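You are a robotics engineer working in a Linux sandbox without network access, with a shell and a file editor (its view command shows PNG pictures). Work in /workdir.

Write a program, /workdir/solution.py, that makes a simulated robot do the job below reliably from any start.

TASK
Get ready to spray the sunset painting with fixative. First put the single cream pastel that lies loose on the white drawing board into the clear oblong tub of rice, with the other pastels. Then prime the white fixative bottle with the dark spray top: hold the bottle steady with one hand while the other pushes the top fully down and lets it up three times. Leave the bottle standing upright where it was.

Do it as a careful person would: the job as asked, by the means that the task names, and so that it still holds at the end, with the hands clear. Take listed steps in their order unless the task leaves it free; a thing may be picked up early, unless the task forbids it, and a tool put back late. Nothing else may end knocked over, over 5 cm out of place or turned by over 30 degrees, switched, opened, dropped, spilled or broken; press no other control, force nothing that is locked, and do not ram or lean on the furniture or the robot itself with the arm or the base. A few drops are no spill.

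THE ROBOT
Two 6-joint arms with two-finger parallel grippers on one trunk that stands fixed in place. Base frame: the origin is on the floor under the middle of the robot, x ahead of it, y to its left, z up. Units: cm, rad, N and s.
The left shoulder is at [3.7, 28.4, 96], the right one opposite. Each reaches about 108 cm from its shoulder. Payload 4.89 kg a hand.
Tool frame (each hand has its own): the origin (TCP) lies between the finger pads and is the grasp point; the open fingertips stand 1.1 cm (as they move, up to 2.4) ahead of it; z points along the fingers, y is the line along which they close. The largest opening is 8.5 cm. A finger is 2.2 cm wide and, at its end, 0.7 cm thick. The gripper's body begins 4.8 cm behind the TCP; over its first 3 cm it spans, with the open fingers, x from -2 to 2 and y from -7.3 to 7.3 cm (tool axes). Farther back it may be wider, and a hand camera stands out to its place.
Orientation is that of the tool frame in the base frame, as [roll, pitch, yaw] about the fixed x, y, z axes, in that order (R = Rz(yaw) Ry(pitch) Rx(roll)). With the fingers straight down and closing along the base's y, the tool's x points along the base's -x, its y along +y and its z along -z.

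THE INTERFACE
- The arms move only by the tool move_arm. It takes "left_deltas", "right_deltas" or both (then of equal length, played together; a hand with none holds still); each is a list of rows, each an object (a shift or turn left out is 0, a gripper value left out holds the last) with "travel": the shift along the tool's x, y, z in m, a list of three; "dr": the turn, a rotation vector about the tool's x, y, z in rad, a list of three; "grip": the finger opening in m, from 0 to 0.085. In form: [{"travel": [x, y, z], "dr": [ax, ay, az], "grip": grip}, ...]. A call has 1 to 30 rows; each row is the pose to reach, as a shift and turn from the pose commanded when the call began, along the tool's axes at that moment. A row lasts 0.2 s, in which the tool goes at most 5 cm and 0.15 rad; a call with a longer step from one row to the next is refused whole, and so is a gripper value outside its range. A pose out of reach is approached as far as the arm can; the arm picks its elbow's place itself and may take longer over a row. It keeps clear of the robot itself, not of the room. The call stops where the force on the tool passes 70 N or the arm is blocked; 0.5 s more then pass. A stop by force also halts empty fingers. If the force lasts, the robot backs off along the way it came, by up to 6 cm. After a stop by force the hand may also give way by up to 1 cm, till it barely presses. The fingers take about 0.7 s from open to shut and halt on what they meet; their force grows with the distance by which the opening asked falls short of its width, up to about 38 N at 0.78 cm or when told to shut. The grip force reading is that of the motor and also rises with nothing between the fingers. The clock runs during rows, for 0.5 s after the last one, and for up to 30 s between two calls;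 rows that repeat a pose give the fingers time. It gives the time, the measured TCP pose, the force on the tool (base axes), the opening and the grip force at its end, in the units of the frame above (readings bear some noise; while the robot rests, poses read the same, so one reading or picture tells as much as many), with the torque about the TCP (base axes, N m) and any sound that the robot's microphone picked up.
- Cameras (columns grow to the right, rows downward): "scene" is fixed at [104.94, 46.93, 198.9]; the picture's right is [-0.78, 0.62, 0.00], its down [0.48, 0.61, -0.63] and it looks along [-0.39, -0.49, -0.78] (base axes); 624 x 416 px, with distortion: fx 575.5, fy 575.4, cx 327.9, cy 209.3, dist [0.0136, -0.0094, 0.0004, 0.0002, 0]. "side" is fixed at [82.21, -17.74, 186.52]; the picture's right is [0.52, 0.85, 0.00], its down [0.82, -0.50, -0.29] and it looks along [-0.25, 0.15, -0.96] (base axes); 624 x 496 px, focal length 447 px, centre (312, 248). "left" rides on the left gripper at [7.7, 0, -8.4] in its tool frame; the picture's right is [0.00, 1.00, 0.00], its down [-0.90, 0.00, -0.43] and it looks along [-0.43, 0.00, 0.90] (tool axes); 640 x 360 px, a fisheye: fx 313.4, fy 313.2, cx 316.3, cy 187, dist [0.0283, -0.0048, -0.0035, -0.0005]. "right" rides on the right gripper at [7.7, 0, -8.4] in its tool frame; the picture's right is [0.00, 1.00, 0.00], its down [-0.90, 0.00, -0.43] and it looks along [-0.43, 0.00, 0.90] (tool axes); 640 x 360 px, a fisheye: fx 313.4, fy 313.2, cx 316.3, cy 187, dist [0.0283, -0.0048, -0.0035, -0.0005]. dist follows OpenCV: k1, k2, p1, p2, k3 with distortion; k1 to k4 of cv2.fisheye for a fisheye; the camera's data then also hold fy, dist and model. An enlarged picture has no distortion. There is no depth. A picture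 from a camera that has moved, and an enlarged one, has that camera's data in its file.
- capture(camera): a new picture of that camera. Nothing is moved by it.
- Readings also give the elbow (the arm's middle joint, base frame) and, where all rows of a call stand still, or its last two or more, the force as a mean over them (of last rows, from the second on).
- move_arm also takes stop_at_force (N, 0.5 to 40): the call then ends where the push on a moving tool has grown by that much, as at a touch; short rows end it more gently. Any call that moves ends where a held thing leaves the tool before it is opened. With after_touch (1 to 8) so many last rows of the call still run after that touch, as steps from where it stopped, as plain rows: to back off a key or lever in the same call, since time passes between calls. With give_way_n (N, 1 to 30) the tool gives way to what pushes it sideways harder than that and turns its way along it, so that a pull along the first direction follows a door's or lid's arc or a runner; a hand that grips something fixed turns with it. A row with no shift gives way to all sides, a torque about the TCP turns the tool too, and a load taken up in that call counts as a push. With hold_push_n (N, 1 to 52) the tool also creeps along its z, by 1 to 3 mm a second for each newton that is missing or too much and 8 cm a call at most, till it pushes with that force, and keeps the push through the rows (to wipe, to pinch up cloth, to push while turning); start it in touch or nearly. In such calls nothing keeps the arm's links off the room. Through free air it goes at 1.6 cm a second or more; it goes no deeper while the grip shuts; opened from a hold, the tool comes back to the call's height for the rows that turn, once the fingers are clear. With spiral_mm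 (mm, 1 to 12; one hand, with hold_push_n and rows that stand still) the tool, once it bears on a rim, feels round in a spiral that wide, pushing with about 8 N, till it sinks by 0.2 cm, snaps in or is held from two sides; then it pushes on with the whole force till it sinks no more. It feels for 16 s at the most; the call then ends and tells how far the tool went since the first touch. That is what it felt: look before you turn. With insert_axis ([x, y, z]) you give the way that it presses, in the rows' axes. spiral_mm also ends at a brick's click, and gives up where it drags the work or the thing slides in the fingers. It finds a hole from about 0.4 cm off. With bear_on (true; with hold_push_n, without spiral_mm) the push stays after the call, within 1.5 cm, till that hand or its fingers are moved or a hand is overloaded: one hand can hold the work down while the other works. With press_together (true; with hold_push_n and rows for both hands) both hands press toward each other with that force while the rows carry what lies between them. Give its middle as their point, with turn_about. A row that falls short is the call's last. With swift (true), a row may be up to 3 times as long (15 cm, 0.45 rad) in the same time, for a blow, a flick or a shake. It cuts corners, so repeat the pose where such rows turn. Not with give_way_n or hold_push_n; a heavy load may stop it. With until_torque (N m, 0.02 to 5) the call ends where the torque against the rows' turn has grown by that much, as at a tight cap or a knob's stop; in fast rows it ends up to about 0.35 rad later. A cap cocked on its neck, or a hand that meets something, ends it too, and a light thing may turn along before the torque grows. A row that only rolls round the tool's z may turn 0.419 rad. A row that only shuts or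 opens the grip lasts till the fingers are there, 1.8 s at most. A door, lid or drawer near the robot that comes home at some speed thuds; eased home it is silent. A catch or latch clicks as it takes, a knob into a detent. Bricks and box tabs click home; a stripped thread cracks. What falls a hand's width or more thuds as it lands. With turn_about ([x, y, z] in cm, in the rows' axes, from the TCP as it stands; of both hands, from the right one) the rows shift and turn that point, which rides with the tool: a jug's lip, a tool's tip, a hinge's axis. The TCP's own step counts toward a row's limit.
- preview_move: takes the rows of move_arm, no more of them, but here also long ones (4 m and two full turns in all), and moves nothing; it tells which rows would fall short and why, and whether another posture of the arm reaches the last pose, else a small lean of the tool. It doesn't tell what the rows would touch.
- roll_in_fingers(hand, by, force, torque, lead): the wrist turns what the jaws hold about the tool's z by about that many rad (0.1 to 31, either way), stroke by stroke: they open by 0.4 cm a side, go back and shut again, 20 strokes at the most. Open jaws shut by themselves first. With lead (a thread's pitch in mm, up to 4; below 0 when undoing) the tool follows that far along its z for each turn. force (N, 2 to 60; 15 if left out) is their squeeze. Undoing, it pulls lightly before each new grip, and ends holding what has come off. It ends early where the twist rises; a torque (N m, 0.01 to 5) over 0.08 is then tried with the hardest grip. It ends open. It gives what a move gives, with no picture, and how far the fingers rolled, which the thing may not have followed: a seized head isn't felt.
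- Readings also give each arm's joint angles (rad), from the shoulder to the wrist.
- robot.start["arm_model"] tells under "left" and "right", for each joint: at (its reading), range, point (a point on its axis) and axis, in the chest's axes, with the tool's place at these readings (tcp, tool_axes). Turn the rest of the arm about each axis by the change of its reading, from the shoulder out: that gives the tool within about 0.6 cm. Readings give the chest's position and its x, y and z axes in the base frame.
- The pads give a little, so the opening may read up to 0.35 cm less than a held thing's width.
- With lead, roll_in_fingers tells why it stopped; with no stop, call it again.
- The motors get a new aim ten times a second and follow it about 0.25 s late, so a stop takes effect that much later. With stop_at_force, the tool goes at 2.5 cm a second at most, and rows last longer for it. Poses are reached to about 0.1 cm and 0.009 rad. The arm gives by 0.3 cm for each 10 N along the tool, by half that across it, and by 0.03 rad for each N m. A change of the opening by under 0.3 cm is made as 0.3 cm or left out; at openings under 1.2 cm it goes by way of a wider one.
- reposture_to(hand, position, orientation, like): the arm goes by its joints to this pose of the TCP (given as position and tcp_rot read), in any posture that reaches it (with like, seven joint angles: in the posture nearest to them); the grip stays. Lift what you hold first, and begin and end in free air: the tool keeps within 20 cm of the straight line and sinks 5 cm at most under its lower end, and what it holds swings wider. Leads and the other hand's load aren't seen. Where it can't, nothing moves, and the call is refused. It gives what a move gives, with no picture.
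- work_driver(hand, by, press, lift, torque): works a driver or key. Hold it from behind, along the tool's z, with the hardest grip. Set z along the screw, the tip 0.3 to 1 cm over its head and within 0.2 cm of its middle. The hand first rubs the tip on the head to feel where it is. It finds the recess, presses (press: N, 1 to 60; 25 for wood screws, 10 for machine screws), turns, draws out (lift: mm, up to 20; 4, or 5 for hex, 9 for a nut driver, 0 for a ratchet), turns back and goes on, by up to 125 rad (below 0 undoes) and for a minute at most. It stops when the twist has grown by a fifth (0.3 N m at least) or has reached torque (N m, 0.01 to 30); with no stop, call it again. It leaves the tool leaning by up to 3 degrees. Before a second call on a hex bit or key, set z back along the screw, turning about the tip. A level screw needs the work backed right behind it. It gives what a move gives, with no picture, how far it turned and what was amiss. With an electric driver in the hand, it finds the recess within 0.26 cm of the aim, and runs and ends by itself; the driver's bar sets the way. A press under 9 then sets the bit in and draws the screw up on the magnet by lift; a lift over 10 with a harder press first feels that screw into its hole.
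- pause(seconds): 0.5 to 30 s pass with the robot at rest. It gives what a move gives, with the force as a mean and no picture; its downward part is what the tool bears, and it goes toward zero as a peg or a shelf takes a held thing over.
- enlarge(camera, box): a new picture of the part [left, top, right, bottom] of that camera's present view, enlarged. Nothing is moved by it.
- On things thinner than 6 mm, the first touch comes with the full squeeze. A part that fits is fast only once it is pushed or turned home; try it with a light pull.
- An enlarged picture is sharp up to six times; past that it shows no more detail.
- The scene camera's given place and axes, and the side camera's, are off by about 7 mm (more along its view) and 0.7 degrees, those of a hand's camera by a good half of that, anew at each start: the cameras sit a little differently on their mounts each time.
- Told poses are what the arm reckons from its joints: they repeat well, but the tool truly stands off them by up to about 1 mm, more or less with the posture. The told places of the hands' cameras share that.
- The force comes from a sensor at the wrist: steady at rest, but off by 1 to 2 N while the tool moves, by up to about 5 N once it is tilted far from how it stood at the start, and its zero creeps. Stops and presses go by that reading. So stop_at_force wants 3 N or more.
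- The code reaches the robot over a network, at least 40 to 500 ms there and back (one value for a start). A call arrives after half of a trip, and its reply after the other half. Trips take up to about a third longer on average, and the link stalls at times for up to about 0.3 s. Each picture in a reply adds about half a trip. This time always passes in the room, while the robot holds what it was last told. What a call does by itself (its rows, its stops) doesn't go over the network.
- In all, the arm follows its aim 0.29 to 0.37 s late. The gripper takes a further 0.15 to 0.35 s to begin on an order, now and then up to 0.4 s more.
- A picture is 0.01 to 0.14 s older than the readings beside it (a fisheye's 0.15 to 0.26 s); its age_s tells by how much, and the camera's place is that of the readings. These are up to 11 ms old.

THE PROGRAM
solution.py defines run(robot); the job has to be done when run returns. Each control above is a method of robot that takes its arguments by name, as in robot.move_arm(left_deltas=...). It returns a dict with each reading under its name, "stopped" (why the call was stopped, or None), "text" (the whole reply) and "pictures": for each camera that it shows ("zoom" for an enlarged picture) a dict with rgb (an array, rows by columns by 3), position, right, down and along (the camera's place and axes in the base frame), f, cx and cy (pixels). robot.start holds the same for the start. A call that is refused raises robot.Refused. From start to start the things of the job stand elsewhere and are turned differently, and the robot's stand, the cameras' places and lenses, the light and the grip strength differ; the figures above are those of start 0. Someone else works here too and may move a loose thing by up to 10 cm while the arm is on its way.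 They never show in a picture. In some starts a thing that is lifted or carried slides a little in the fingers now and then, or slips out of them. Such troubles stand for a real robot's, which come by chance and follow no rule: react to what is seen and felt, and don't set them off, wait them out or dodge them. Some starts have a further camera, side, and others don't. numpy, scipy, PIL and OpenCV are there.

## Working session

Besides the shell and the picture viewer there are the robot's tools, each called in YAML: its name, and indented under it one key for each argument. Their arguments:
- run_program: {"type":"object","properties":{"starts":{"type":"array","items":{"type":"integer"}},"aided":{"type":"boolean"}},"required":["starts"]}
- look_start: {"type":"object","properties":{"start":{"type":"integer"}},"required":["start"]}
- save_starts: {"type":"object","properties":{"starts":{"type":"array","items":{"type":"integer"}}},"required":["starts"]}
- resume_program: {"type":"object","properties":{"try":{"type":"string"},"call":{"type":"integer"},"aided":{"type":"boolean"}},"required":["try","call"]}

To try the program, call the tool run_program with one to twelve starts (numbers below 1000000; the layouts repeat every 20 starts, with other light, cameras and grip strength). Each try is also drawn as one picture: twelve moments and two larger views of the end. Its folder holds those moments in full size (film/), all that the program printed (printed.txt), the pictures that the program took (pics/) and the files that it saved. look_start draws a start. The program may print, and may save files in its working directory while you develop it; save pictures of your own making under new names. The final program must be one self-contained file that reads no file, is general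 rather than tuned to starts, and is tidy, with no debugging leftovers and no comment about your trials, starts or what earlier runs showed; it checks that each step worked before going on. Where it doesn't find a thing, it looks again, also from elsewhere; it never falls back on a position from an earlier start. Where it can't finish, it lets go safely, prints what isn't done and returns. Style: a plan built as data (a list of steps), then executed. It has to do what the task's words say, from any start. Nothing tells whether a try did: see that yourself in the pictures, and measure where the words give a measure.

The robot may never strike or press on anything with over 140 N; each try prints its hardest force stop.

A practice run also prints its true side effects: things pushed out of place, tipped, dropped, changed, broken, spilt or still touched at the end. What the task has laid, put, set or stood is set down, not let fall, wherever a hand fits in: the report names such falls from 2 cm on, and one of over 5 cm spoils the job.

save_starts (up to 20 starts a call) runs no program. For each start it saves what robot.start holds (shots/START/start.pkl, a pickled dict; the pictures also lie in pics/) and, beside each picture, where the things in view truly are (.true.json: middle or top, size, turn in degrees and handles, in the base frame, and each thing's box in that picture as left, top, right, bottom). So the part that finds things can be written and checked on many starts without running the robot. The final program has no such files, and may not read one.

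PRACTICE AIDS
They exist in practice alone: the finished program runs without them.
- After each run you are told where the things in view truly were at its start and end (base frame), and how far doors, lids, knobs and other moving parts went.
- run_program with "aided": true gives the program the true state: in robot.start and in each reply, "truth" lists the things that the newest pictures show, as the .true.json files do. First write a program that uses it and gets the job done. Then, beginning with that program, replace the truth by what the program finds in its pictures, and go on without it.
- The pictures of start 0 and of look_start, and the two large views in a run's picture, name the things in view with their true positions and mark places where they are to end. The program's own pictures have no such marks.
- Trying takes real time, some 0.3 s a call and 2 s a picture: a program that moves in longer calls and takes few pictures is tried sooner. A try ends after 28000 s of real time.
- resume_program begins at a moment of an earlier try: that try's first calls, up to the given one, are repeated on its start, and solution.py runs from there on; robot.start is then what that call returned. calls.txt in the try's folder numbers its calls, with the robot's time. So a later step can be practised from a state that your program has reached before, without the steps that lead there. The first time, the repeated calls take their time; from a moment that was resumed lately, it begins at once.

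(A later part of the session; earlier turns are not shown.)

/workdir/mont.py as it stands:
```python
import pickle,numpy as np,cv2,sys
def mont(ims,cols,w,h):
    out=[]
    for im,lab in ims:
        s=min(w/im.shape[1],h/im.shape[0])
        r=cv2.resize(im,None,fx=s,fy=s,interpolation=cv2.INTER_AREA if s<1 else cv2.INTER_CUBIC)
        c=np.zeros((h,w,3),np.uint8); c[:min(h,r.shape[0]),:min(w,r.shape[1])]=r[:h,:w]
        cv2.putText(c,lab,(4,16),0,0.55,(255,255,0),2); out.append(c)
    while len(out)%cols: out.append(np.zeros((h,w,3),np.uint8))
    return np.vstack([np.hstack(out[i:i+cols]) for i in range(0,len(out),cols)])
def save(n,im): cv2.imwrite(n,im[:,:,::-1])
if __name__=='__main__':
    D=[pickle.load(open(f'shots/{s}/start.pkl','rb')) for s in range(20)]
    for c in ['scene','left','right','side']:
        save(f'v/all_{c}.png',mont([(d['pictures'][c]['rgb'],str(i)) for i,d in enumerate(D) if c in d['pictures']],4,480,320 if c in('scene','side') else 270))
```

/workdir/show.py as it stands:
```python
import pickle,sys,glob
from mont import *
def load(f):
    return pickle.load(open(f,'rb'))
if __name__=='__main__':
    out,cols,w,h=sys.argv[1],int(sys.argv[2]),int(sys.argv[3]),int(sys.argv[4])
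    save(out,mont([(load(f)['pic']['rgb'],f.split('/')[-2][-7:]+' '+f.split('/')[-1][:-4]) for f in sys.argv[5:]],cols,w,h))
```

run_program:
  starts: [20,21,22,23,24,25,26,27,29,30]
  aided: true

```text
start 20: the program ran to its end; ended at 80 s after 53 calls; force stops 0; side effects: none; picture: runs/004_start20/film.png
truly, at the start (base frame, cm): cream pastel middle [78.0, -9.8, 80.7], turned 0.0 degrees; rice tub middle [80.8, -26.9, 82.8], turned -48.0 degrees; fixative bottle middle [66.5, 8.6, 89.0], turned 87.0 degrees; fixative pump middle [66.5, 8.6, 99.6], slid to -0.0 (shut 0.0, open 0.6)
truly, at the end (base frame, cm): cream pastel middle [79.3, -21.6, 81.7], turned -1.0 degrees; rice tub middle [80.8, -26.9, 82.8], turned -48.0 degrees; fixative bottle middle [66.4, 8.6, 89.0], turned 86.0 degrees; fixative pump middle [66.4, 8.6, 99.6], slid to -0.0 (shut 0.0, open 0.6)
truly, parts that move: fixative pump slides from 0 (shut) to 6 (open) mm: -0 at the start, -0 to 6 on the way, -0 at the end
] [0.1, 0.0, -0.6] 1.16 26.3 
    21.3 r [79.25, -21.62, 89.4] [-0.2, 0.3, 0.4] 1.16 25.7 
ok True tub moved [0. 0. 0.]
    22.7 r [79.25, -21.5, 89.4] [-0.3, 0.4, 0.2] 1.16 26.0 
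    24.5 r [79.26, -21.61, 84.36] [-0.3, 0.2, 0.3] 1.16 25.9 
    26.4 r [79.25, -21.61, 83.7] [-0.3, 0.1, 0.2] 1.16 25.6 stopped in row 6 (right hand): the force on the tool changed by as much as was asked; the commanded pose now lies on the row's line, as far along as t
touch True
    28.0 r [79.25, -21.6, 83.75] [0.2, 0.5, 0.9] 1.84 0.0 
    29.7 r [79.17, -21.6, 89.91] [0.0, -0.1, -0.8] 1.84 0.1 
    31.3 r [79.81, -26.93, 98.04] [0.0, 0.5, -0.1] 8.47 0.0 
ok True [ 79.3 -21.6  81.8]
    35.6 r [43.5, -19.07, 123.34] [0.1, 0.1, -0.3] 0.0 29.7 
    37.5 l [58.8, 13.63, 118.96] [-0.5, 0.1, 0.0] 8.53 0.1 
bottle moved [0. 0. 0.]
    40.6 l [50.26, 13.76, 108.05] [-4.9, -0.8, -0.2] 8.53 0.0 
    42.9 l [50.33, 13.77, 94.94] [-5.0, -0.6, 0.2] 8.53 0.0 
bottle moved [0. 0. 0.]
    45.4 l [58.86, 11.03, 88.98] [-5.4, -0.5, 0.2] 8.53 0.1 
bottle moved [0. 0. 0.]
    47.5 l [66.2, 8.59, 89.04] [-5.7, -0.6, -0.1] 8.53 0.0 
bottle moved [0. 0. 0.]
    49.7 l [66.19, 8.62, 89.06] [-5.2, 0.3, 0.6] 5.58 30.7 
{'name': 'fixative bottle', 'centre': [66.5, 8.6, 89.1], 'size': [5.6, 5.6, 18.1], 'yaw': 87.0, 'tilt': 0, 'foot_top_z': [80.0, 98.1]}
    53.5 r [64.83, 7.7, 109.4] [0.0, 0.4, 0.5] 0.0 29.9 
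    55.8 r [65.88, 8.19, 103.75] [0.5, 0.2, 0.9] 0.0 29.6 
    58.1 r [65.85, 8.13, 102.72] [0.3, 0.0, 1.4] 0.0 27.0 stopped in row 8 (right hand): the force on the tool changed by as much as was asked; the commanded pose now lies on the row's line, as far along as t
touch True [ 66.49597382   8.50284035 100.43883628]
    59.5 r [65.84, 8.13, 102.69] [0.4, -0.3, 6.5] 0.0 26.7 
    61.0 r [65.84, 8.12, 102.68] [-0.6, -1.1, 14.3] 0.0 26.8 
    62.2 r [65.83, 8.15, 102.6] [-2.3, -1.1, 19.7] 0.0 27.2 
    63.8 r [65.83, 8.12, 102.43] [-1.1, -1.1, 23.4] 0.0 26.7 
    65.0 r [65.81, 8.13, 102.26] [-0.9, -1.2, 26.8] 0.0 26.8 
    66.3 r [65.81, 8.15, 102.06] [-1.4, -1.0, 30.3] 0.0 26.8 
    67.7 r [65.79, 8.15, 102.05] [-2.4, -1.6, 38.1] 0.0 26.8 
    69.4 r [65.9, 8.19, 103.92] [0.2, 0.5, 0.3] 0.0 30.0 
    70.8 r [64.8, 7.61, 111.38] [0.3, 0.3, 0.3] 0.0 30.3 
    74.4 r [43.51, -19.01, 123.45] [-0.2, 0.5, 0.0] 0.0 29.9 
    76.1 l [66.18, 8.61, 89.06] [-5.5, -0.8, -0.2] 8.53 0.2 
    78.1 l [57.59, 11.4, 89.07] [-4.8, -0.8, -0.1] 8.53 0.0 
    79.9 l [49.96, 13.86, 95.01] [-4.6, -1.1, -0.1] 8.53 0.1

start 21: the program ran to its end; ended at 97 s after 52 calls; force stops 0; side effects: none; picture: runs/004_start21/film.png
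truly, at the start (base frame, cm): cream pastel middle [71.9, -18.6, 80.7], turned -96.0 degrees; rice tub middle [82.5, -27.8, 82.8], turned -41.0 degrees; fixative bottle middle [70.1, 13.1, 89.0], turned -139.0 degrees; fixative pump middle [70.1, 13.1, 99.6], slid to -0.0 (shut 0.0, open 0.6)
truly, at the end (base frame, cm): cream pastel middle [71.9, -18.6, 80.7], turned -96.0 degrees; rice tub middle [82.5, -27.8, 82.8], turned -41.0 degrees; fixative bottle middle [70.1, 13.1, 89.0], turned -139.0 degrees; fixative pump middle [70.1, 13.1, 99.6], slid to -0.0 (shut 0.0, open 0.6)
truly, parts that move: fixative pump slides from 0 (shut) to 6 (open) mm: -0 at the start, -0 to 6 on the way, -0 at the end
0.1, -0.1] 0.44 0.0 
    22.6 r [71.83, -18.58, 90.15] [0.3, 0.1, -0.4] 0.44 0.0 
    24.7 r [80.34, -22.69, 90.19] [-0.2, 0.0, -0.1] 0.44 0.1 
ok True tub moved [0. 0. 0.]
    26.8 r [80.32, -22.66, 90.14] [0.2, 0.0, -0.1] 0.44 0.0 
    28.9 r [80.23, -22.72, 84.4] [0.3, -0.1, 0.1] 0.44 0.1 
    31.6 r [80.24, -22.73, 83.11] [0.3, 0.7, 0.7] 0.44 0.0 stopped in row 9 (right hand): the force on the tool changed by as much as was asked; the commanded pose now lies on the row's line, as far along as t
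touch True
    33.3 r [80.25, -22.73, 83.15] [0.3, 0.7, 0.2] 1.16 0.1 
    35.4 r [80.26, -22.71, 89.92] [0.5, 0.0, -0.6] 1.16 0.1 
    39.2 r [81.53, -27.77, 98.03] [0.1, 0.8, -0.2] 8.47 0.1 
ok True [ 71.9 -18.6  80.7]
    44.0 r [48.62, -28.25, 125.66] [0.6, 0.6, -0.3] 0.0 18.5 
    46.9 l [60.33, 15.1, 119.04] [-0.7, -0.2, 0.0] 8.53 0.0 
bottle moved [0. 0. 0.]
    50.8 l [53.47, 16.99, 108.04] [-0.2, 0.6, -0.7] 8.53 0.0 
    53.3 l [53.54, 17.0, 94.97] [0.0, 0.4, -0.6] 8.53 0.0 
bottle moved [0. 0. 0.]
    56.5 l [62.3, 14.94, 88.94] [-1.4, 0.6, -0.9] 8.53 0.1 
bottle moved [0. 0. 0.]
    59.3 l [69.82, 13.19, 89.08] [-1.1, 1.0, -0.3] 8.53 0.0 
bottle moved [0. 0. 0.]
    62.1 l [69.8, 13.19, 89.09] [-0.9, 1.2, -0.3] 5.58 19.8 
{'name': 'fixative bottle', 'centre': [70.1, 13.1, 89.0], 'size': [5.6, 5.6, 18.1], 'yaw': -139.0, 'tilt': 0, 'foot_top_z': [80.0, 98.1]}
    67.2 r [68.35, 12.19, 109.53] [0.2, 0.1, 0.4] 0.0 18.6 
    70.2 r [69.52, 12.72, 103.69] [0.1, 0.3, 0.0] 0.0 18.4 
    72.6 r [69.51, 12.71, 102.73] [-0.2, 0.0, 1.5] 0.0 13.2 stopped in row 7 (right hand): the force on the tool changed by as much as was asked; the commanded pose now lies on the row's line, as far along as t
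touch True [ 70.14836504  13.10445522 100.45033003]
    74.1 r [69.5, 12.71, 102.71] [0.6, 0.0, 6.6] 0.0 14.1 
    75.8 r [69.49, 12.71, 102.61] [-0.4, -0.4, 13.2] 0.0 13.2 
    77.3 r [69.49, 12.7, 102.4] [1.0, 0.1, 15.6] 0.0 12.5 
    78.8 r [69.5, 12.7, 102.19] [-0.1, -0.6, 18.9] 0.0 12.9 
    80.5 r [69.49, 12.69, 102.06] [-0.1, -0.7, 21.5] 0.0 13.5 
    82.2 r [69.47, 12.68, 102.05] [-0.7, -1.2, 29.1] 0.0 12.6 
    84.1 r [69.58, 12.73, 103.87] [0.4, 0.1, -0.4] 0.0 18.1 
    85.8 r [68.44, 12.01, 111.43] [0.0, 0.5, -0.3] 0.0 18.4 
    90.1 r [48.67, -27.91, 125.96] [0.2, 0.2, -0.4] 0.0 18.7 
    92.2 l [69.79, 13.19, 89.09] [-0.4, 1.1, -0.5] 8.47 0.1 
    94.5 l [61.03, 15.24, 89.07] [0.0, 0.9, -1.2] 8.47 0.0 
    96.5 l [53.22, 17.07, 95.0] [0.6, 0.8, -0.6] 8.47 0.0

start 22: the program ran to its end; ended at 88 s after 60 calls; force stops 0; side effects: none; picture: runs/004_start22/film.png
truly, at the start (base frame, cm): cream pastel middle [78.8, -0.2, 80.7], turned 160.0 degrees; rice tub middle [85.3, -18.5, 82.8], turned -146.0 degrees; fixative bottle middle [91.1, 27.2, 89.0], turned 64.0 degrees; fixative pump middle [91.1, 27.2, 99.6], slid to -0.0 (shut 0.0, open 0.6)
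truly, at the end (base frame, cm): cream pastel middle [91.0, -17.7, 81.4], turned 161.0 degrees; rice tub middle [85.3, -18.5, 82.8], turned -146.0 degrees; fixative bottle middle [91.2, 27.3, 89.0], turned 64.0 degrees; fixative pump middle [91.2, 27.3, 99.6], slid to -0.0 (shut 0.0, open 0.6); sunset painting middle [101.1, 4.8, 80.8], turned -108.0 degrees; terracotta pastel middle [87.1, -11.4, 81.1], turned -136.0 degrees; brown pastel middle [83.7, -13.7, 81.3], turned -163.0 degrees
truly, parts that move: fixative pump slides from 0 (shut) to 6 (open) mm: -0 at the start, -0 to 6 on the way, -0 at the end
0.4, 0.1, -0.3] 8.53 0.1 
bottle moved [0. 0. 0.]
    37.9 l [74.12, 27.56, 108.0] [-1.8, 3.0, 4.4] 8.53 0.2 
    40.0 l [74.12, 27.55, 95.02] [-1.6, 3.0, 4.0] 8.53 0.0 
bottle moved [0. 0. 0.]
    42.1 l [83.11, 27.26, 89.04] [-2.2, 3.0, 3.9] 8.53 0.0 
bottle moved [0. 0. 0.]
    43.8 l [90.8, 27.19, 88.92] [-1.3, 3.5, 3.6] 8.53 0.1 
bottle moved [0. 0. 0.]
    45.5 l [90.78, 27.18, 88.95] [-0.9, 2.6, 4.6] 5.51 22.9 
    46.6 l [90.81, 27.21, 90.44] [-1.4, 3.3, 1.7] 5.51 22.6 
    49.7 l [76.81, 16.02, 90.37] [-1.1, 3.6, 1.3] 5.51 22.8 
    52.0 l [76.82, 16.02, 88.9] [-1.5, 3.0, 2.2] 5.51 22.3 stopped in row 9 (left hand): the force on the tool changed by as much as was asked; the commanded pose now lies on the row's line, as far along as th
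True True True
{'name': 'fixative bottle', 'centre': [77.1, 16.1, 89.1], 'size': [5.6, 5.6, 18.1], 'yaw': 64.0, 'tilt': 0, 'foot_top_z': [80.0, 98.1]}
    56.2 r [75.35, 15.03, 109.41] [-0.7, -0.3, 0.7] 0.0 21.8 
    58.0 r [76.54, 15.73, 103.77] [-0.2, -0.2, 0.8] 0.0 22.1 
    60.0 r [76.54, 15.75, 102.77] [0.0, -0.3, 1.7] 0.0 18.6 stopped in row 7 (right hand): the force on the tool changed by as much as was asked; the commanded pose now lies on the row's line, as far along as t
touch True [ 77.18407057  16.11727582 100.48739588]
    61.1 r [76.53, 15.75, 102.75] [-0.5, -0.5, 7.0] 0.0 18.2 
    62.2 r [76.52, 15.73, 102.74] [-1.0, -1.0, 13.0] 0.0 17.9 
    63.5 r [76.51, 15.72, 102.73] [-1.3, -1.7, 19.9] 0.0 18.1 
    64.6 r [76.49, 15.67, 102.59] [-0.2, -0.5, 24.5] 0.0 18.4 
    65.7 r [76.45, 15.7, 102.47] [-1.4, -1.1, 27.6] 0.0 18.3 
    67.0 r [76.48, 15.69, 102.3] [-0.8, -1.2, 30.2] 0.0 17.9 
    68.0 r [76.44, 15.7, 102.13] [0.3, -0.2, 34.0] 0.0 18.0 
    69.1 r [76.42, 15.69, 102.1] [-1.1, -1.4, 40.6] 0.0 17.9 
    70.8 r [76.59, 15.74, 103.98] [-0.1, -0.2, 0.0] 0.0 22.2 
    72.1 r [75.46, 15.12, 111.33] [0.0, -0.2, -0.2] 0.0 21.6 
    76.0 r [37.54, -9.94, 126.43] [0.4, 0.1, -0.1] 0.0 22.3 
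    77.1 l [76.72, 16.03, 90.44] [-0.9, 3.1, 0.7] 5.51 22.8 
    80.2 l [90.86, 27.17, 90.51] [-2.1, 3.0, 1.8] 5.51 22.2 
    82.6 l [90.87, 27.2, 88.94] [-1.3, 2.1, 2.6] 5.51 22.4 stopped in row 9 (left hand): the force on the tool changed by as much as was asked; the commanded pose now lies on the row's line, as far along as th
True True True
    84.3 l [90.87, 27.21, 88.94] [-1.2, 3.1, 4.4] 8.53 0.1 
    86.2 l [81.88, 27.3, 88.93] [-1.2, 3.4, 3.6] 8.53 0.0 
    87.7 l [73.8, 27.44, 94.89] [-0.9, 3.1, 4.1] 8.53 0.1

start 23: the program ran to its end; ended at 88 s after 60 calls; force stops 0; side effects: none; picture: runs/004_start23/film.png
truly, at the start (base frame, cm): cream pastel middle [65.6, -10.1, 80.7], turned 68.0 degrees; rice tub middle [81.5, -18.2, 82.8], turned 36.0 degrees; fixative bottle middle [89.3, 38.6, 89.0], turned 55.0 degrees; fixative pump middle [89.3, 38.6, 99.6], slid to -0.0 (shut 0.0, open 0.6)
truly, at the end (base frame, cm): cream pastel middle [76.1, -19.3, 81.5], turned 63.0 degrees; rice tub middle [81.5, -18.2, 82.8], turned 36.0 degrees; fixative bottle middle [89.8, 38.7, 89.0], turned 65.0 degrees; fixative pump middle [89.8, 38.7, 99.6], slid to -0.0 (shut 0.0, open 0.6); graphite stick middle [104.6, 31.0, 80.3], turned 77.0 degrees; oak moulding sample middle [108.6, 33.7, 80.5], turned 63.0 degrees; sunset painting middle [97.5, 8.3, 80.8], turned -108.0 degrees; walnut moulding sample middle [111.5, 30.1, 80.5], turned 63.0 degrees
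truly, parts that move: fixative pump slides from 0 (shut) to 6 (open) mm: -0 at the start, -0 to 6 on the way, -0 at the end
0.1, -0.3, 0.0] 8.52 0.0 
bottle moved [0. 0. 0.]
    38.6 l [72.32, 36.59, 108.0] [-0.6, 0.9, 1.6] 8.52 0.0 
    40.7 l [72.43, 36.56, 95.02] [-1.0, 0.9, 1.3] 8.52 0.1 
bottle moved [0. 0. 0.]
    42.8 l [81.4, 37.67, 88.97] [-1.0, 0.8, 2.0] 8.52 0.0 
bottle moved [0. 0. 0.]
    44.5 l [88.98, 38.55, 88.97] [-1.4, 0.9, 1.2] 8.52 0.1 
bottle moved [0. 0. 0.]
    46.3 l [88.97, 38.52, 89.05] [-0.5, 0.6, 1.4] 5.52 21.9 
    47.4 l [89.01, 38.57, 90.52] [-0.9, 0.9, -1.9] 5.52 21.7 
    51.2 l [75.11, 17.26, 90.63] [0.1, 2.2, 0.9] 5.56 23.8 
    52.3 l [75.11, 17.27, 90.62] [0.7, 1.7, 1.6] 5.56 23.4 stopped in row 3 (left hand): the force on the tool changed by as much as was asked; the commanded pose now lies on the row's line, as far along as th
True True True
{'name': 'fixative bottle', 'centre': [76.1, 17.4, 89.1], 'size': [5.6, 5.6, 18.1], 'yaw': 66.0, 'tilt': 1, 'foot_top_z': [80.0, 98.2]}
    56.3 r [74.43, 16.38, 109.33] [-0.8, -0.1, -0.6] 0.0 21.8 
    58.1 r [75.54, 16.99, 103.88] [-0.6, -0.6, 0.5] 0.0 21.3 
    60.2 r [75.45, 16.97, 102.79] [-0.7, -1.0, 1.0] 0.0 17.3 stopped in row 8 (right hand): the force on the tool changed by as much as was asked; the commanded pose now lies on the row's line, as far along as t
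touch True [ 76.0884427   17.3643283  100.51032982]
    61.3 r [75.45, 16.99, 102.77] [-1.1, -0.8, 5.9] 0.0 16.6 
    62.4 r [75.43, 17.0, 102.75] [-0.8, -0.9, 12.8] 0.0 16.7 
    63.7 r [75.4, 17.02, 102.74] [-0.5, -0.7, 19.3] 0.0 17.1 
    64.7 r [75.44, 17.03, 102.61] [-2.4, 0.3, 23.0] 0.0 16.8 
    66.0 r [75.42, 17.03, 102.45] [-0.5, 0.5, 25.7] 0.0 16.7 
    67.3 r [75.4, 17.04, 102.32] [-1.2, 0.4, 29.7] 0.0 17.3 
    68.4 r [75.36, 17.0, 102.16] [-0.9, 1.0, 33.6] 0.0 16.9 
    69.5 r [75.37, 17.02, 102.12] [-1.6, 1.3, 40.0] 0.0 16.9 
    71.1 r [75.52, 16.99, 103.98] [-0.5, 0.2, -0.1] 0.0 22.4 
    72.4 r [74.45, 16.37, 111.34] [-1.0, 0.1, -1.1] 0.0 21.9 
    76.3 r [37.98, -8.78, 123.86] [-0.6, 0.7, -0.8] 0.0 21.6 
    77.2 l [75.1, 17.27, 90.63] [-0.8, 1.9, 3.8] 5.56 23.7 
    81.1 l [88.93, 38.4, 90.63] [-1.7, -1.5, 4.8] 5.56 23.6 
    82.2 l [88.94, 38.45, 90.62] [-0.2, 0.1, 2.3] 5.56 24.2 stopped in row 3 (left hand): the force on the tool changed by as much as was asked; the commanded pose now lies on the row's line, as far along as th
True True True
    83.9 l [88.95, 38.55, 90.62] [-0.6, 0.7, 1.1] 8.52 0.1 
    85.8 l [80.06, 37.4, 90.54] [-0.2, 1.0, 1.2] 8.52 0.1 
    87.5 l [72.11, 36.42, 96.55] [-0.4, 1.2, 1.5] 8.52 0.0

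start 24: the program ran to its end; ended at 84 s after 60 calls; force stops 0; side effects: none; picture: runs/004_start24/film.png
truly, at the start (base frame, cm): cream pastel middle [71.2, -15.8, 80.7], turned 127.0 degrees; rice tub middle [81.5, -25.9, 82.8], turned 50.0 degrees; fixative bottle middle [80.5, 20.0, 89.0], turned -93.0 degrees; fixative pump middle [80.5, 20.0, 99.6], slid to -0.0 (shut 0.0, open 0.6)
truly, at the end (base frame, cm): cream pastel middle [76.4, -28.0, 81.3], turned 124.0 degrees; rice tub middle [81.5, -25.9, 82.8], turned 50.0 degrees; fixative bottle middle [80.6, 20.0, 89.0], turned -92.0 degrees; fixative pump middle [80.6, 20.0, 99.6], slid to -0.0 (shut 0.0, open 0.6)
truly, parts that move: fixative pump slides from 0 (shut) to 6 (open) mm: -0 at the start, -0 to 6 on the way, -0 at the end
7, 119.06] [0.1, -0.3, -0.1] 8.51 0.0 
bottle moved [0. 0. 0.]
    37.2 l [63.6, 21.92, 107.92] [0.1, 1.6, 2.7] 8.51 0.0 
    39.3 l [63.53, 21.93, 95.01] [-0.1, 1.6, 2.2] 8.51 0.1 
bottle moved [0. 0. 0.]
    41.3 l [72.58, 20.91, 89.0] [-0.2, 1.6, 2.1] 8.51 0.0 
bottle moved [0. 0. 0.]
    43.0 l [80.17, 20.08, 88.95] [-0.2, 1.7, 2.0] 8.51 0.1 
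bottle moved [0. 0. 0.]
    44.8 l [80.15, 20.1, 88.97] [-0.6, 1.9, 2.0] 5.55 33.5 
    45.9 l [80.15, 20.02, 90.46] [0.5, 1.7, -0.8] 5.55 34.2 
    47.4 l [76.46, 16.64, 90.48] [0.0, 2.4, -1.0] 5.55 34.0 
    49.7 l [76.5, 16.7, 88.97] [0.1, 1.9, -0.2] 5.55 34.2 stopped in row 9 (left hand): the force on the tool changed by as much as was asked; the commanded pose now lies on the row's line, as far along as th
True True True
{'name': 'fixative bottle', 'centre': [76.9, 16.6, 89.1], 'size': [5.6, 5.6, 18.1], 'yaw': -93.0, 'tilt': 0, 'foot_top_z': [80.0, 98.1]}
    53.9 r [75.13, 15.56, 109.35] [0.6, 0.1, 0.2] 0.0 33.3 
    55.7 r [76.39, 16.27, 103.84] [0.0, 0.8, -0.1] 0.0 33.0 
    57.7 r [76.37, 16.25, 102.81] [-0.2, 0.6, 1.3] 0.0 31.2 stopped in row 7 (right hand): the force on the tool changed by as much as was asked; the commanded pose now lies on the row's line, as far along as t
touch True [ 77.00283518  16.63603733 100.52734917]
    58.8 r [76.36, 16.25, 102.79] [-0.9, 0.0, 6.8] 0.0 30.8 
    60.1 r [76.35, 16.25, 102.78] [-0.1, 0.2, 12.8] 0.0 30.7 
    61.2 r [76.34, 16.24, 102.77] [-1.0, 0.1, 19.0] 0.0 30.7 
    62.3 r [76.31, 16.24, 102.65] [1.8, -0.2, 21.1] 0.0 31.1 
    63.5 r [76.32, 16.21, 102.51] [0.6, 0.3, 25.0] 0.0 30.6 
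    64.6 r [76.28, 16.23, 102.3] [0.0, 0.4, 29.8] 0.0 31.5 
    65.7 r [76.29, 16.25, 102.15] [-0.4, 0.3, 33.6] 0.0 30.6 
    66.9 r [76.28, 16.25, 102.12] [-1.5, -1.2, 39.3] 0.0 30.8 
    68.5 r [76.42, 16.27, 103.96] [0.6, 0.6, -0.2] 0.0 32.7 
    69.8 r [75.18, 15.54, 111.45] [0.7, 0.2, -0.4] 0.0 33.8 
    74.0 r [50.15, -25.27, 122.2] [0.0, 0.6, 0.2] 0.0 32.9 
    75.1 l [76.49, 16.69, 90.42] [0.5, 1.6, -1.1] 5.51 33.1 
    76.5 l [80.14, 20.05, 90.52] [-0.1, 1.6, -0.3] 5.51 33.6 
    79.0 l [80.13, 20.06, 89.01] [0.3, 1.7, 2.0] 5.51 33.4 stopped in row 9 (left hand): the force on the tool changed by as much as was asked; the commanded pose now lies on the row's line, as far along as th
True True True
    80.5 l [80.13, 20.06, 89.01] [-0.1, 1.6, 2.1] 8.51 0.0 
    82.4 l [71.19, 21.09, 89.03] [0.5, 1.6, 1.8] 8.51 0.0 
    83.9 l [63.2, 21.97, 94.94] [0.5, 1.6, 1.3] 8.51 0.0

start 25: the program ran to its end; ended at 100 s after 60 calls; force stops 0; side effects: none; picture: runs/004_start25/film.png
truly, at the start (base frame, cm): cream pastel middle [66.8, -11.8, 80.7], turned 3.0 degrees; rice tub middle [80.7, -17.5, 82.8], turned 39.0 degrees; fixative bottle middle [80.0, 28.5, 89.0], turned 76.0 degrees; fixative pump middle [80.0, 28.5, 99.6], slid to -0.0 (shut 0.0, open 0.6)
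truly, at the end (base frame, cm): cream pastel middle [75.3, -18.6, 81.7], turned 0.0 degrees; rice tub middle [80.7, -17.5, 82.8], turned 39.0 degrees; fixative bottle middle [80.1, 28.5, 89.0], turned 76.0 degrees; fixative pump middle [80.1, 28.5, 99.6], slid to -0.0 (shut 0.0, open 0.6); sunset painting middle [97.5, 8.3, 80.8], turned -108.0 degrees; graphite stick middle [104.6, 31.0, 80.3], turned 77.0 degrees
truly, parts that move: fixative pump slides from 0 (shut) to 6 (open) mm: -0 at the start, -0 to 6 on the way, -0 at the end
] [0.2, 0.1, 0.6] 8.53 0.0 
bottle moved [0. 0. 0.]
    42.6 l [62.98, 28.58, 108.0] [-0.4, 0.8, 2.8] 8.53 0.1 
    44.9 l [62.96, 28.54, 95.02] [-0.6, 1.0, 2.4] 8.53 0.0 
bottle moved [0. 0. 0.]
    47.7 l [72.02, 28.47, 88.98] [-0.7, 1.4, 2.4] 8.53 0.0 
bottle moved [0. 0. 0.]
    49.9 l [79.67, 28.55, 88.97] [-0.7, 1.1, 2.2] 8.53 0.1 
bottle moved [0. 0. 0.]
    52.3 l [79.64, 28.53, 88.98] [-0.5, 0.8, 2.3] 5.55 26.9 
    53.6 l [79.67, 28.51, 90.43] [-0.3, 0.9, -0.4] 5.55 27.1 
    55.9 l [74.9, 18.62, 90.47] [-0.4, 1.1, -0.1] 5.55 27.3 
    58.6 l [74.86, 18.65, 88.97] [-0.5, 1.2, -0.4] 5.55 27.6 stopped in row 9 (left hand): the force on the tool changed by as much as was asked; the commanded pose now lies on the row's line, as far along as th
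True True True
{'name': 'fixative bottle', 'centre': [75.2, 18.7, 89.1], 'size': [5.6, 5.6, 18.1], 'yaw': 76.0, 'tilt': 0, 'foot_top_z': [80.0, 98.1]}
    63.3 r [73.47, 17.65, 109.4] [0.5, 0.0, 1.0] 0.0 26.6 
    65.7 r [74.62, 18.34, 103.72] [0.6, 0.0, 1.0] 0.0 26.5 
    68.0 r [74.6, 18.35, 102.87] [-0.1, -0.7, 1.2] 0.0 26.9 stopped in row 7 (right hand): the force on the tool changed by as much as was asked; the commanded pose now lies on the row's line, as far along as t
touch True [ 75.22431496  18.74966987 100.58734917]
    69.4 r [74.59, 18.34, 102.85] [0.1, -0.9, 6.5] 0.0 23.3 
    70.8 r [74.58, 18.33, 102.83] [1.3, -0.7, 12.1] 0.0 23.3 
    72.1 r [74.57, 18.31, 102.81] [1.0, -1.2, 18.5] 0.0 22.9 
    73.6 r [74.57, 18.3, 102.67] [-0.9, -1.4, 22.4] 0.0 22.5 
    75.1 r [74.54, 18.28, 102.46] [-0.1, -2.1, 25.4] 0.0 23.3 
    76.6 r [74.52, 18.29, 102.31] [-0.9, -3.0, 29.2] 0.0 22.9 
    77.9 r [74.51, 18.29, 102.18] [0.6, -0.7, 33.4] 0.0 22.7 
    79.3 r [74.51, 18.29, 102.18] [-2.6, -3.3, 40.1] 0.0 23.3 
    81.4 r [74.64, 18.35, 104.03] [1.2, -0.9, -0.3] 0.0 26.5 
    82.9 r [73.51, 17.58, 111.35] [0.8, 0.2, 0.6] 0.0 26.6 
    87.2 r [44.51, -16.42, 121.7] [0.2, -0.1, 0.3] 0.0 26.6 
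    88.5 l [74.82, 18.69, 90.5] [0.0, 1.1, -0.6] 5.55 26.9 
    90.8 l [79.64, 28.47, 90.51] [-0.7, 0.8, -0.1] 5.55 27.0 
    93.5 l [79.73, 28.5, 88.98] [-0.3, 0.8, 2.3] 5.55 27.3 stopped in row 9 (left hand): the force on the tool changed by as much as was asked; the commanded pose now lies on the row's line, as far along as th
True True True
    95.3 l [79.73, 28.49, 88.98] [-0.4, 1.2, 2.6] 8.53 0.0 
    97.5 l [70.69, 28.48, 88.97] [0.0, 1.2, 2.7] 8.53 0.0 
    99.3 l [62.67, 28.51, 94.93] [-0.2, 0.9, 2.4] 8.53 0.1

start 26: the program ran to its end; ended at 84 s after 52 calls; force stops 0; side effects: none; picture: runs/004_start26/film.png
truly, at the start (base frame, cm): cream pastel middle [71.6, -10.5, 80.7], turned 70.0 degrees; rice tub middle [83.3, -22.0, 82.8], turned 131.0 degrees; fixative bottle middle [77.0, 8.4, 89.0], turned 84.0 degrees; fixative pump middle [77.0, 8.4, 99.6], slid to -0.0 (shut 0.0, open 0.6)
truly, at the end (base frame, cm): cream pastel middle [84.8, -27.3, 81.4], turned 71.0 degrees; rice tub middle [83.3, -22.0, 82.8], turned 131.0 degrees; fixative bottle middle [77.0, 8.3, 89.0], turned 84.0 degrees; fixative pump middle [77.0, 8.3, 99.6], slid to -0.0 (shut 0.0, open 0.6); black pastel middle [79.7, -14.5, 81.1], turned 81.0 degrees; navy pastel middle [77.5, -18.4, 81.1], turned 77.0 degrees; deep violet pastel middle [81.3, -16.2, 81.2], turned 21.0 degrees; aubergine pastel middle [79.2, -17.6, 81.1], turned 82.0 degrees; violet pastel middle [82.0, -18.8, 80.9], turned 85.0 degrees; indigo pastel middle [77.6, -21.7, 81.2], turned 81.0 degrees; slate grey pastel middle [80.9, -21.5, 81.3], turned 139.0 degrees; vermilion pastel middle [84.9, -19.5, 81.1], turned 112.0 degrees; sunset painting middle [101.1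, 4.8, 80.8], turned -108.0 degrees; orange pastel middle [84.7, -21.8, 81.1], turned -27.0 degrees
truly, parts that move: fixative pump slides from 0 (shut) to 6 (open) mm: -0 at the start, -0 to 6 on the way, -0 at the end
-0.4, -0.3, 0.4] 1.16 17.4 
    19.2 r [71.57, -10.54, 89.38] [-0.2, 0.9, -1.2] 1.16 17.2 
    22.3 r [84.78, -27.32, 89.45] [-0.7, 0.5, 0.2] 1.16 17.1 
ok True tub moved [0. 0. 0.]
    23.7 r [84.78, -27.32, 89.45] [-0.6, 0.4, -0.4] 1.16 17.7 
    25.6 r [84.75, -27.38, 84.47] [-0.9, 0.2, 0.4] 1.16 18.1 
    27.7 r [84.74, -27.41, 83.4] [-1.4, 0.5, 0.7] 1.16 17.2 stopped in row 7 (right hand): the force on the tool changed by as much as was asked; the commanded pose now lies on the row's line, as far along as t
touch True
    29.4 r [84.74, -27.41, 83.4] [-1.6, 0.5, -0.1] 1.85 0.0 
    31.2 r [84.83, -27.35, 90.04] [-0.2, 0.5, -0.5] 1.88 0.0 
    34.1 r [82.32, -22.14, 97.96] [-0.8, 0.7, -1.3] 8.51 0.0 
ok True [ 84.8 -27.4  81.4]
    38.9 r [40.63, -24.17, 129.16] [0.0, 0.0, -0.5] 0.0 23.1 
    41.2 l [63.83, 13.12, 119.03] [-0.3, 0.2, 0.2] 8.51 0.0 
bottle moved [0. 0. 0.]
    44.4 l [60.7, 12.99, 107.99] [-1.8, 2.0, 2.1] 8.51 0.0 
    46.6 l [60.58, 12.97, 95.0] [-1.6, 1.8, 1.9] 8.51 0.2 
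bottle moved [0. 0. 0.]
    49.1 l [69.31, 10.51, 88.93] [-2.0, 1.9, 2.0] 8.51 0.0 
bottle moved [0. 0. 0.]
    51.3 l [76.59, 8.4, 88.98] [-1.8, 2.3, 2.2] 8.51 0.1 
bottle moved [0. 0. 0.]
    53.7 l [76.58, 8.4, 88.98] [-1.0, 2.8, 2.3] 5.51 24.0 
{'name': 'fixative bottle', 'centre': [77.0, 8.3, 89.1], 'size': [5.6, 5.6, 18.1], 'yaw': 84.0, 'tilt': 0, 'foot_top_z': [80.0, 98.1]}
    58.3 r [75.37, 7.23, 109.3] [-1.3, 0.2, -1.1] 0.0 23.6 
    60.5 r [76.35, 7.91, 103.83] [-1.4, 0.1, -0.2] 0.0 23.1 
    62.8 r [76.37, 7.94, 102.75] [-1.3, 0.3, -0.1] 0.0 20.9 stopped in row 8 (right hand): the force on the tool changed by as much as was asked; the commanded pose now lies on the row's line, as far along as t
touch True [ 77.039157     8.26942527 100.46883628]
    64.2 r [76.35, 7.93, 102.73] [-0.5, 0.8, 5.8] 0.0 20.2 
    65.5 r [76.35, 7.95, 102.6] [0.0, 0.1, 10.5] 0.0 20.0 
    66.9 r [76.36, 7.94, 102.38] [-1.9, 0.0, 13.9] 0.0 20.0 
    68.2 r [76.31, 7.94, 102.17] [-1.1, 0.5, 15.4] 0.0 19.8 
    69.4 r [76.33, 7.92, 102.1] [-1.1, -0.3, 21.4] 0.0 20.1 
    70.9 r [76.32, 7.92, 102.1] [-1.9, -0.6, 29.4] 0.0 20.2 
    72.5 r [76.43, 7.95, 104.0] [-0.5, 0.0, -1.3] 0.0 23.1 
    74.0 r [75.22, 7.37, 111.27] [-0.8, 0.3, -1.2] 0.0 23.8 
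    78.3 r [40.87, -24.38, 129.23] [-0.1, 0.3, -0.5] 0.0 23.4 
    80.1 l [76.58, 8.4, 88.98] [-2.5, 1.2, 1.1] 8.51 0.0 
    82.2 l [67.9, 10.79, 89.02] [-1.8, 1.9, 1.5] 8.51 0.1 
    84.0 l [60.16, 12.96, 94.97] [-1.3, 1.3, 1.3] 8.51 0.0

start 27: the program ran to its end; ended at 100 s after 59 calls; force stops 0; side effects: none; picture: runs/004_start27/film.png
truly, at the start (base frame, cm): cream pastel middle [77.9, -5.7, 80.7], turned 67.0 degrees; rice tub middle [82.4, -24.4, 82.8], turned -133.0 degrees; fixative bottle middle [81.5, 36.3, 89.0], turned 91.0 degrees; fixative pump middle [81.5, 36.3, 99.6], slid to -0.0 (shut 0.0, open 0.6)
truly, at the end (base frame, cm): cream pastel middle [87.6, -22.4, 81.5], turned 66.0 degrees; rice tub middle [82.4, -24.4, 82.8], turned -133.0 degrees; fixative bottle middle [81.5, 36.2, 89.0], turned 90.0 degrees; fixative pump middle [81.5, 36.2, 99.6], slid to -0.0 (shut 0.0, open 0.6); graphite stick middle [104.6, 23.9, 80.3], turned 77.0 degrees
truly, parts that move: fixative pump slides from 0 (shut) to 6 (open) mm: -0 at the start, -0 to 6 on the way, -0 at the end
] [-0.5, 0.1, -0.6] 0.0 31.5 
    40.4 l [65.84, 23.04, 119.01] [0.0, -0.7, 0.3] 8.51 0.1 
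bottle moved [0. 0. 0.]
    43.7 l [64.55, 34.56, 108.02] [1.0, 0.1, 0.2] 8.51 0.0 
    46.0 l [64.61, 34.49, 94.92] [1.0, 0.3, 0.8] 8.51 0.1 
bottle moved [0. 0. 0.]
    48.8 l [73.49, 35.59, 88.97] [0.7, 0.3, 0.4] 8.51 0.0 
bottle moved [0. 0. 0.]
    51.1 l [81.15, 36.2, 88.98] [0.9, -0.4, 0.3] 8.51 0.0 
bottle moved [0. 0. 0.]
    53.8 l [81.13, 36.21, 89.01] [0.7, -0.1, 0.7] 5.51 35.8 
    55.1 l [81.21, 36.23, 90.44] [1.0, 0.2, -2.9] 5.51 35.8 
    58.4 l [74.22, 18.39, 90.57] [1.1, 0.9, -2.7] 5.51 35.3 
    61.0 l [74.27, 18.35, 89.0] [0.9, 0.1, -1.9] 5.51 35.7 stopped in row 9 (left hand): the force on the tool changed by as much as was asked; the commanded pose now lies on the row's line, as far along as th
True True True
{'name': 'fixative bottle', 'centre': [74.6, 18.4, 89.1], 'size': [5.6, 5.6, 18.1], 'yaw': 91.0, 'tilt': 0, 'foot_top_z': [80.0, 98.1]}
    65.2 r [72.9, 17.38, 109.33] [-0.4, 0.0, -0.3] 0.0 31.3 
    67.6 r [73.99, 17.96, 103.83] [-0.6, 0.1, -0.5] 0.0 31.2 
    69.9 r [74.02, 17.95, 102.92] [-0.8, -0.1, 0.3] 0.0 30.5 stopped in row 7 (right hand): the force on the tool changed by as much as was asked; the commanded pose now lies on the row's line, as far along as t
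touch True [ 74.64724605  18.35353826 100.63883379]
    71.3 r [74.0, 17.94, 102.9] [-0.5, 0.2, 5.3] 0.0 34.1 
    72.7 r [73.99, 17.94, 102.88] [-0.8, -0.4, 11.4] 0.0 33.8 
    74.0 r [73.95, 17.94, 102.78] [-1.1, -0.3, 16.7] 0.0 33.3 
    75.5 r [73.94, 17.95, 102.62] [0.8, 0.2, 19.1] 0.0 33.9 
    76.8 r [73.92, 17.96, 102.47] [-1.8, -0.5, 22.6] 0.0 34.2 
    78.1 r [73.93, 17.94, 102.28] [-0.4, -0.5, 26.1] 0.0 33.8 
    79.4 r [73.93, 17.95, 102.23] [-3.3, -1.4, 31.9] 0.0 33.5 
    81.1 r [74.08, 17.95, 104.08] [-0.8, -0.1, -0.9] 0.0 31.4 
    82.6 r [72.87, 17.33, 111.33] [-0.3, 0.2, -0.8] 0.0 31.5 
    86.5 r [46.21, -11.12, 120.42] [-0.2, 0.4, 0.4] 0.0 30.3 
    87.8 l [74.21, 18.44, 90.52] [0.8, 0.6, -2.7] 5.51 35.3 
    91.1 l [81.09, 36.19, 90.46] [0.6, 0.3, -2.4] 5.51 35.0 
    93.7 l [81.1, 36.21, 89.0] [0.9, 0.4, -1.9] 5.51 35.9 stopped in row 9 (left hand): the force on the tool changed by as much as was asked; the commanded pose now lies on the row's line, as far along as th
True True True
    95.9 l [81.1, 36.21, 89.02] [0.9, 0.4, 0.6] 8.51 0.1 
    97.9 l [72.14, 35.24, 88.98] [1.3, 0.7, 0.6] 8.51 0.1 
    99.7 l [64.23, 34.48, 94.98] [0.9, 0.5, -0.1] 8.51 0.0

start 29: the program ran to its end; ended at 100 s after 61 calls; force stops 0; side effects: none; picture: runs/004_start29/film.png
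truly, at the start (base frame, cm): cream pastel middle [78.4, -7.8, 80.7], turned -50.0 degrees; rice tub middle [89.3, -18.0, 82.8], turned -147.0 degrees; fixative bottle middle [74.4, 12.6, 89.0], turned -103.0 degrees; fixative pump middle [74.4, 12.6, 99.6], slid to -0.0 (shut 0.0, open 0.6)
truly, at the end (base frame, cm): cream pastel middle [94.8, -17.3, 81.3], turned -50.0 degrees; rice tub middle [89.3, -18.0, 82.8], turned -147.0 degrees; fixative bottle middle [74.4, 12.6, 89.0], turned -103.0 degrees; fixative pump middle [74.4, 12.6, 99.6], slid to -0.0 (shut 0.0, open 0.6); brown pastel middle [87.8, -13.1, 81.3], turned -164.0 degrees
truly, parts that move: fixative pump slides from 0 (shut) to 6 (open) mm: -0 at the start, -0 to 6 on the way, -0 at the end
 rad)
    41.6 r [94.47, -17.39, 87.89] [0.5, -0.5, -0.1] 1.85 0.0  right hand out of reach, approached as far as the arm can:row 1 (row 1: joint 3 at its end (1 is at the shoulder); short by 0.7 cm and 0.0 rad)
    42.8 r [94.5, -17.43, 88.29] [0.3, -0.3, -0.3] 1.85 0.0  right hand out of reach, approached as far as the arm can:row 1 (row 1: joint 3 at its end (1 is at the shoulder); short by 0.7 cm and 0.0 rad)
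    44.0 r [94.39, -17.41, 88.67] [-0.1, -0.5, -0.1] 1.85 0.0  right hand out of reach, approached as far as the arm can:row 1 (row 1: joint 3 at its end (1 is at the shoulder); short by 0.5 cm and 0.0 rad)
    46.8 r [88.29, -18.19, 98.0] [0.3, 0.0, 0.0] 8.51 0.1 
ok True [ 94.8 -17.3  81.4]
    51.5 r [50.19, -24.98, 123.23] [0.0, -0.1, -0.2] 0.0 30.8 
    54.0 l [62.53, 14.76, 118.98] [0.6, -0.6, -0.1] 8.51 0.1 
bottle moved [0. 0. 0.]
    57.4 l [57.77, 16.45, 108.01] [1.2, 0.5, -0.5] 8.51 0.0 
    59.8 l [57.78, 16.41, 95.04] [1.9, 0.4, -0.9] 8.51 0.0 
bottle moved [0. 0. 0.]
    62.6 l [66.67, 14.41, 88.96] [0.7, 0.2, -0.9] 8.51 0.1 
bottle moved [0. 0. 0.]
    64.9 l [74.11, 12.72, 89.05] [0.5, 0.5, -1.4] 8.51 0.1 
bottle moved [0. 0. 0.]
    67.5 l [74.09, 12.72, 89.06] [0.7, 0.4, -1.4] 5.54 34.7 
{'name': 'fixative bottle', 'centre': [74.4, 12.6, 89.0], 'size': [5.6, 5.6, 18.1], 'yaw': -103.0, 'tilt': 0, 'foot_top_z': [80.0, 98.1]}
    72.2 r [72.71, 11.6, 109.34] [0.0, -0.5, -0.4] 0.0 30.9 
    74.7 r [73.77, 12.18, 103.81] [-0.7, 0.0, -0.1] 0.0 31.0 
    76.9 r [73.76, 12.18, 102.76] [-0.8, -0.8, 0.7] 0.0 31.2 stopped in row 7 (right hand): the force on the tool changed by as much as was asked; the commanded pose now lies on the row's line, as far along as t
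touch True [ 74.40729147  12.55053139 100.47883358]
    78.5 r [73.76, 12.19, 102.75] [0.6, -0.8, 5.8] 0.0 31.7 
    80.1 r [73.76, 12.19, 102.72] [-0.3, -1.2, 12.1] 0.0 32.2 
    81.8 r [73.76, 12.2, 102.53] [-2.1, -1.6, 15.5] 0.0 32.1 
    83.1 r [73.73, 12.19, 102.33] [-0.3, -1.3, 17.3] 0.0 32.4 
    84.7 r [73.75, 12.18, 102.13] [-1.7, -2.7, 21.2] 0.0 31.6 
    86.3 r [73.73, 12.18, 102.11] [-0.4, -1.4, 26.0] 0.0 32.5 
    88.2 r [73.75, 12.27, 103.95] [-0.3, -0.5, -0.3] 0.0 31.0 
    89.8 r [72.7, 11.6, 111.4] [0.1, 0.0, -0.2] 0.0 31.3 
    93.8 r [50.25, -25.15, 123.28] [-0.4, -0.1, -0.2] 0.0 31.6 
    95.7 l [74.09, 12.72, 89.06] [0.6, 0.5, -0.7] 8.51 0.0 
    97.9 l [65.29, 14.7, 89.07] [1.4, -0.2, -0.8] 8.51 0.0 
    99.7 l [57.57, 16.48, 95.06] [1.1, -0.1, -1.3] 8.51 0.0

start 30: the program ran to its end; ended at 91 s after 60 calls; force stops 0; side effects: none; picture: runs/004_start30/film.png
truly, at the start (base frame, cm): cream pastel middle [73.0, -8.6, 80.7], turned -105.0 degrees; rice tub middle [86.6, -14.3, 82.8], turned -153.0 degrees; fixative bottle middle [85.1, 34.4, 89.0], turned 53.0 degrees; fixative pump middle [85.1, 34.4, 99.6], slid to -0.0 (shut 0.0, open 0.6)
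truly, at the end (base frame, cm): cream pastel middle [92.1, -14.2, 81.7], turned -107.0 degrees; rice tub middle [86.6, -14.3, 82.8], turned -153.0 degrees; fixative bottle middle [85.2, 34.5, 89.0], turned 53.0 degrees; fixative pump middle [85.2, 34.5, 99.6], slid to -0.0 (shut 0.0, open 0.6)
truly, parts that move: fixative pump slides from 0 (shut) to 6 (open) mm: -0 at the start, -0 to 6 on the way, -0 at the end
.0] 8.53 0.0 
bottle moved [0. 0. 0.]
    39.9 l [68.12, 33.18, 108.0] [-0.4, -1.4, 1.3] 8.53 0.0 
    42.0 l [68.11, 33.19, 94.99] [-0.5, -1.6, 1.8] 8.53 0.1 
bottle moved [0. 0. 0.]
    44.2 l [77.2, 33.85, 88.98] [-0.7, -1.0, 0.8] 8.53 0.1 
bottle moved [0. 0. 0.]
    46.0 l [84.79, 34.43, 88.98] [-1.2, -1.5, 0.6] 8.53 0.1 
bottle moved [0. 0. 0.]
    47.9 l [84.77, 34.43, 88.98] [-0.5, -1.8, 1.1] 5.55 17.8 
    49.0 l [84.77, 34.39, 90.43] [-0.1, -1.9, -2.3] 5.55 17.6 
    52.1 l [75.25, 18.0, 90.59] [0.0, -0.9, -1.8] 5.55 17.7 
    54.6 l [75.23, 18.01, 88.99] [0.1, -1.3, 1.2] 5.55 17.5 stopped in row 9 (left hand): the force on the tool changed by as much as was asked; the commanded pose now lies on the row's line, as far along as th
True True True
{'name': 'fixative bottle', 'centre': [75.6, 18.0, 89.1], 'size': [5.6, 5.6, 18.1], 'yaw': 53.0, 'tilt': 0, 'foot_top_z': [80.0, 98.1]}
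    58.9 r [73.88, 17.0, 109.34] [-0.4, 0.0, 0.4] 0.0 17.5 
    60.8 r [74.98, 17.61, 103.85] [-0.8, 0.5, 0.6] 0.0 16.7 
    63.0 r [74.95, 17.63, 102.72] [-1.1, -0.5, 1.0] 0.0 11.6 stopped in row 8 (right hand): the force on the tool changed by as much as was asked; the commanded pose now lies on the row's line, as far along as t
touch True [ 75.58679472  18.0312759  100.44108137]
    64.1 r [74.95, 17.64, 102.7] [-1.2, -0.5, 6.5] 0.0 10.9 
    65.2 r [74.93, 17.61, 102.68] [-0.8, -0.5, 13.7] 0.0 11.3 
    66.4 r [74.92, 17.62, 102.66] [-2.3, -1.7, 19.7] 0.0 11.1 
    67.5 r [74.92, 17.61, 102.51] [-2.5, -2.2, 22.5] 0.0 11.0 
    68.6 r [74.88, 17.6, 102.33] [-0.5, -0.1, 26.7] 0.0 11.8 
    69.9 r [74.9, 17.6, 102.16] [-3.5, -2.7, 29.6] 0.0 11.4 
    71.0 r [74.91, 17.6, 102.08] [-3.1, -2.0, 34.1] 0.0 11.5 
    72.2 r [74.9, 17.6, 102.07] [-5.1, -4.1, 41.7] 0.0 11.1 
    73.9 r [75.04, 17.63, 103.83] [0.1, 0.8, -0.2] 0.0 17.3 
    75.2 r [73.9, 16.95, 111.44] [0.0, 0.7, -0.6] 0.0 17.2 
    79.1 r [37.52, -10.88, 125.53] [0.4, 0.1, -0.5] 0.0 17.2 
    80.2 l [75.19, 17.97, 90.47] [-0.2, -1.3, -2.2] 5.53 18.1 
    83.3 l [84.75, 34.47, 90.49] [-0.7, -1.9, -2.1] 5.53 17.5 
    85.7 l [84.81, 34.43, 88.99] [-0.4, -1.2, -0.2] 5.53 17.5 stopped in row 9 (left hand): the force on the tool changed by as much as was asked; the commanded pose now lies on the row's line, as far along as th
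True True True
    87.4 l [84.81, 34.44, 89.0] [-0.8, -1.4, 1.8] 8.53 0.1 
    89.3 l [75.76, 33.81, 88.99] [0.2, -1.0, 1.0] 8.53 0.1 
    90.9 l [67.75, 33.19, 94.96] [-0.3, -1.5, 0.9] 8.53 0.1
```

```bash
cd /workdir; head -14 runs/004_start21/printed.txt | cut -c1-200; grep -H "moved" runs/004_*/printed.txt | grep -v "0. 0. 0." ; python3 show.py v/a.png 3 520 400 runs/004_start21/{survey,hover,near}.pkl runs/004_start23/{b2,b3,top}.pkl
```

```text
    3.6 r [75.53, -11.42, 114.07] [-0.3, -0.4, 0.1] 8.53 0.0 
    10.0 r [71.99, -18.55, 90.42] [0.8, -0.4, 0.3] 2.58 0.1 
moved [0. 0. 0.]
    12.1 r [71.9, -18.63, 90.53] [0.7, 0.2, -0.2] 2.58 0.0 
    14.0 r [71.79, -18.55, 84.15] [0.5, 0.4, 0.3] 2.58 0.1 
moved [0. 0. 0.]
    17.1 r [71.83, -18.54, 83.27] [0.1, 0.2, 1.4] 2.58 0.0 stopped in row 7 (right hand): the force on the tool changed by as much as was asked; the commanded pose now lies on the row's line, as far a
touch True
    18.4 r [71.82, -18.55, 83.55] [0.5, 0.0, 0.0] 2.58 0.1 
    20.5 r [71.82, -18.55, 83.57] [0.2, 0.1, -0.1] 0.44 0.0 
    22.6 r [71.83, -18.58, 90.15] [0.3, 0.1, -0.4] 0.44 0.0 
    24.7 r [80.34, -22.69, 90.19] [-0.2, 0.0, -0.1] 0.44 0.1 
ok True tub moved [0. 0. 0.]
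    26.8 r [80.32, -22.66, 90.14] [0.2, 0.0, -0.1] 0.44 0.0 
```

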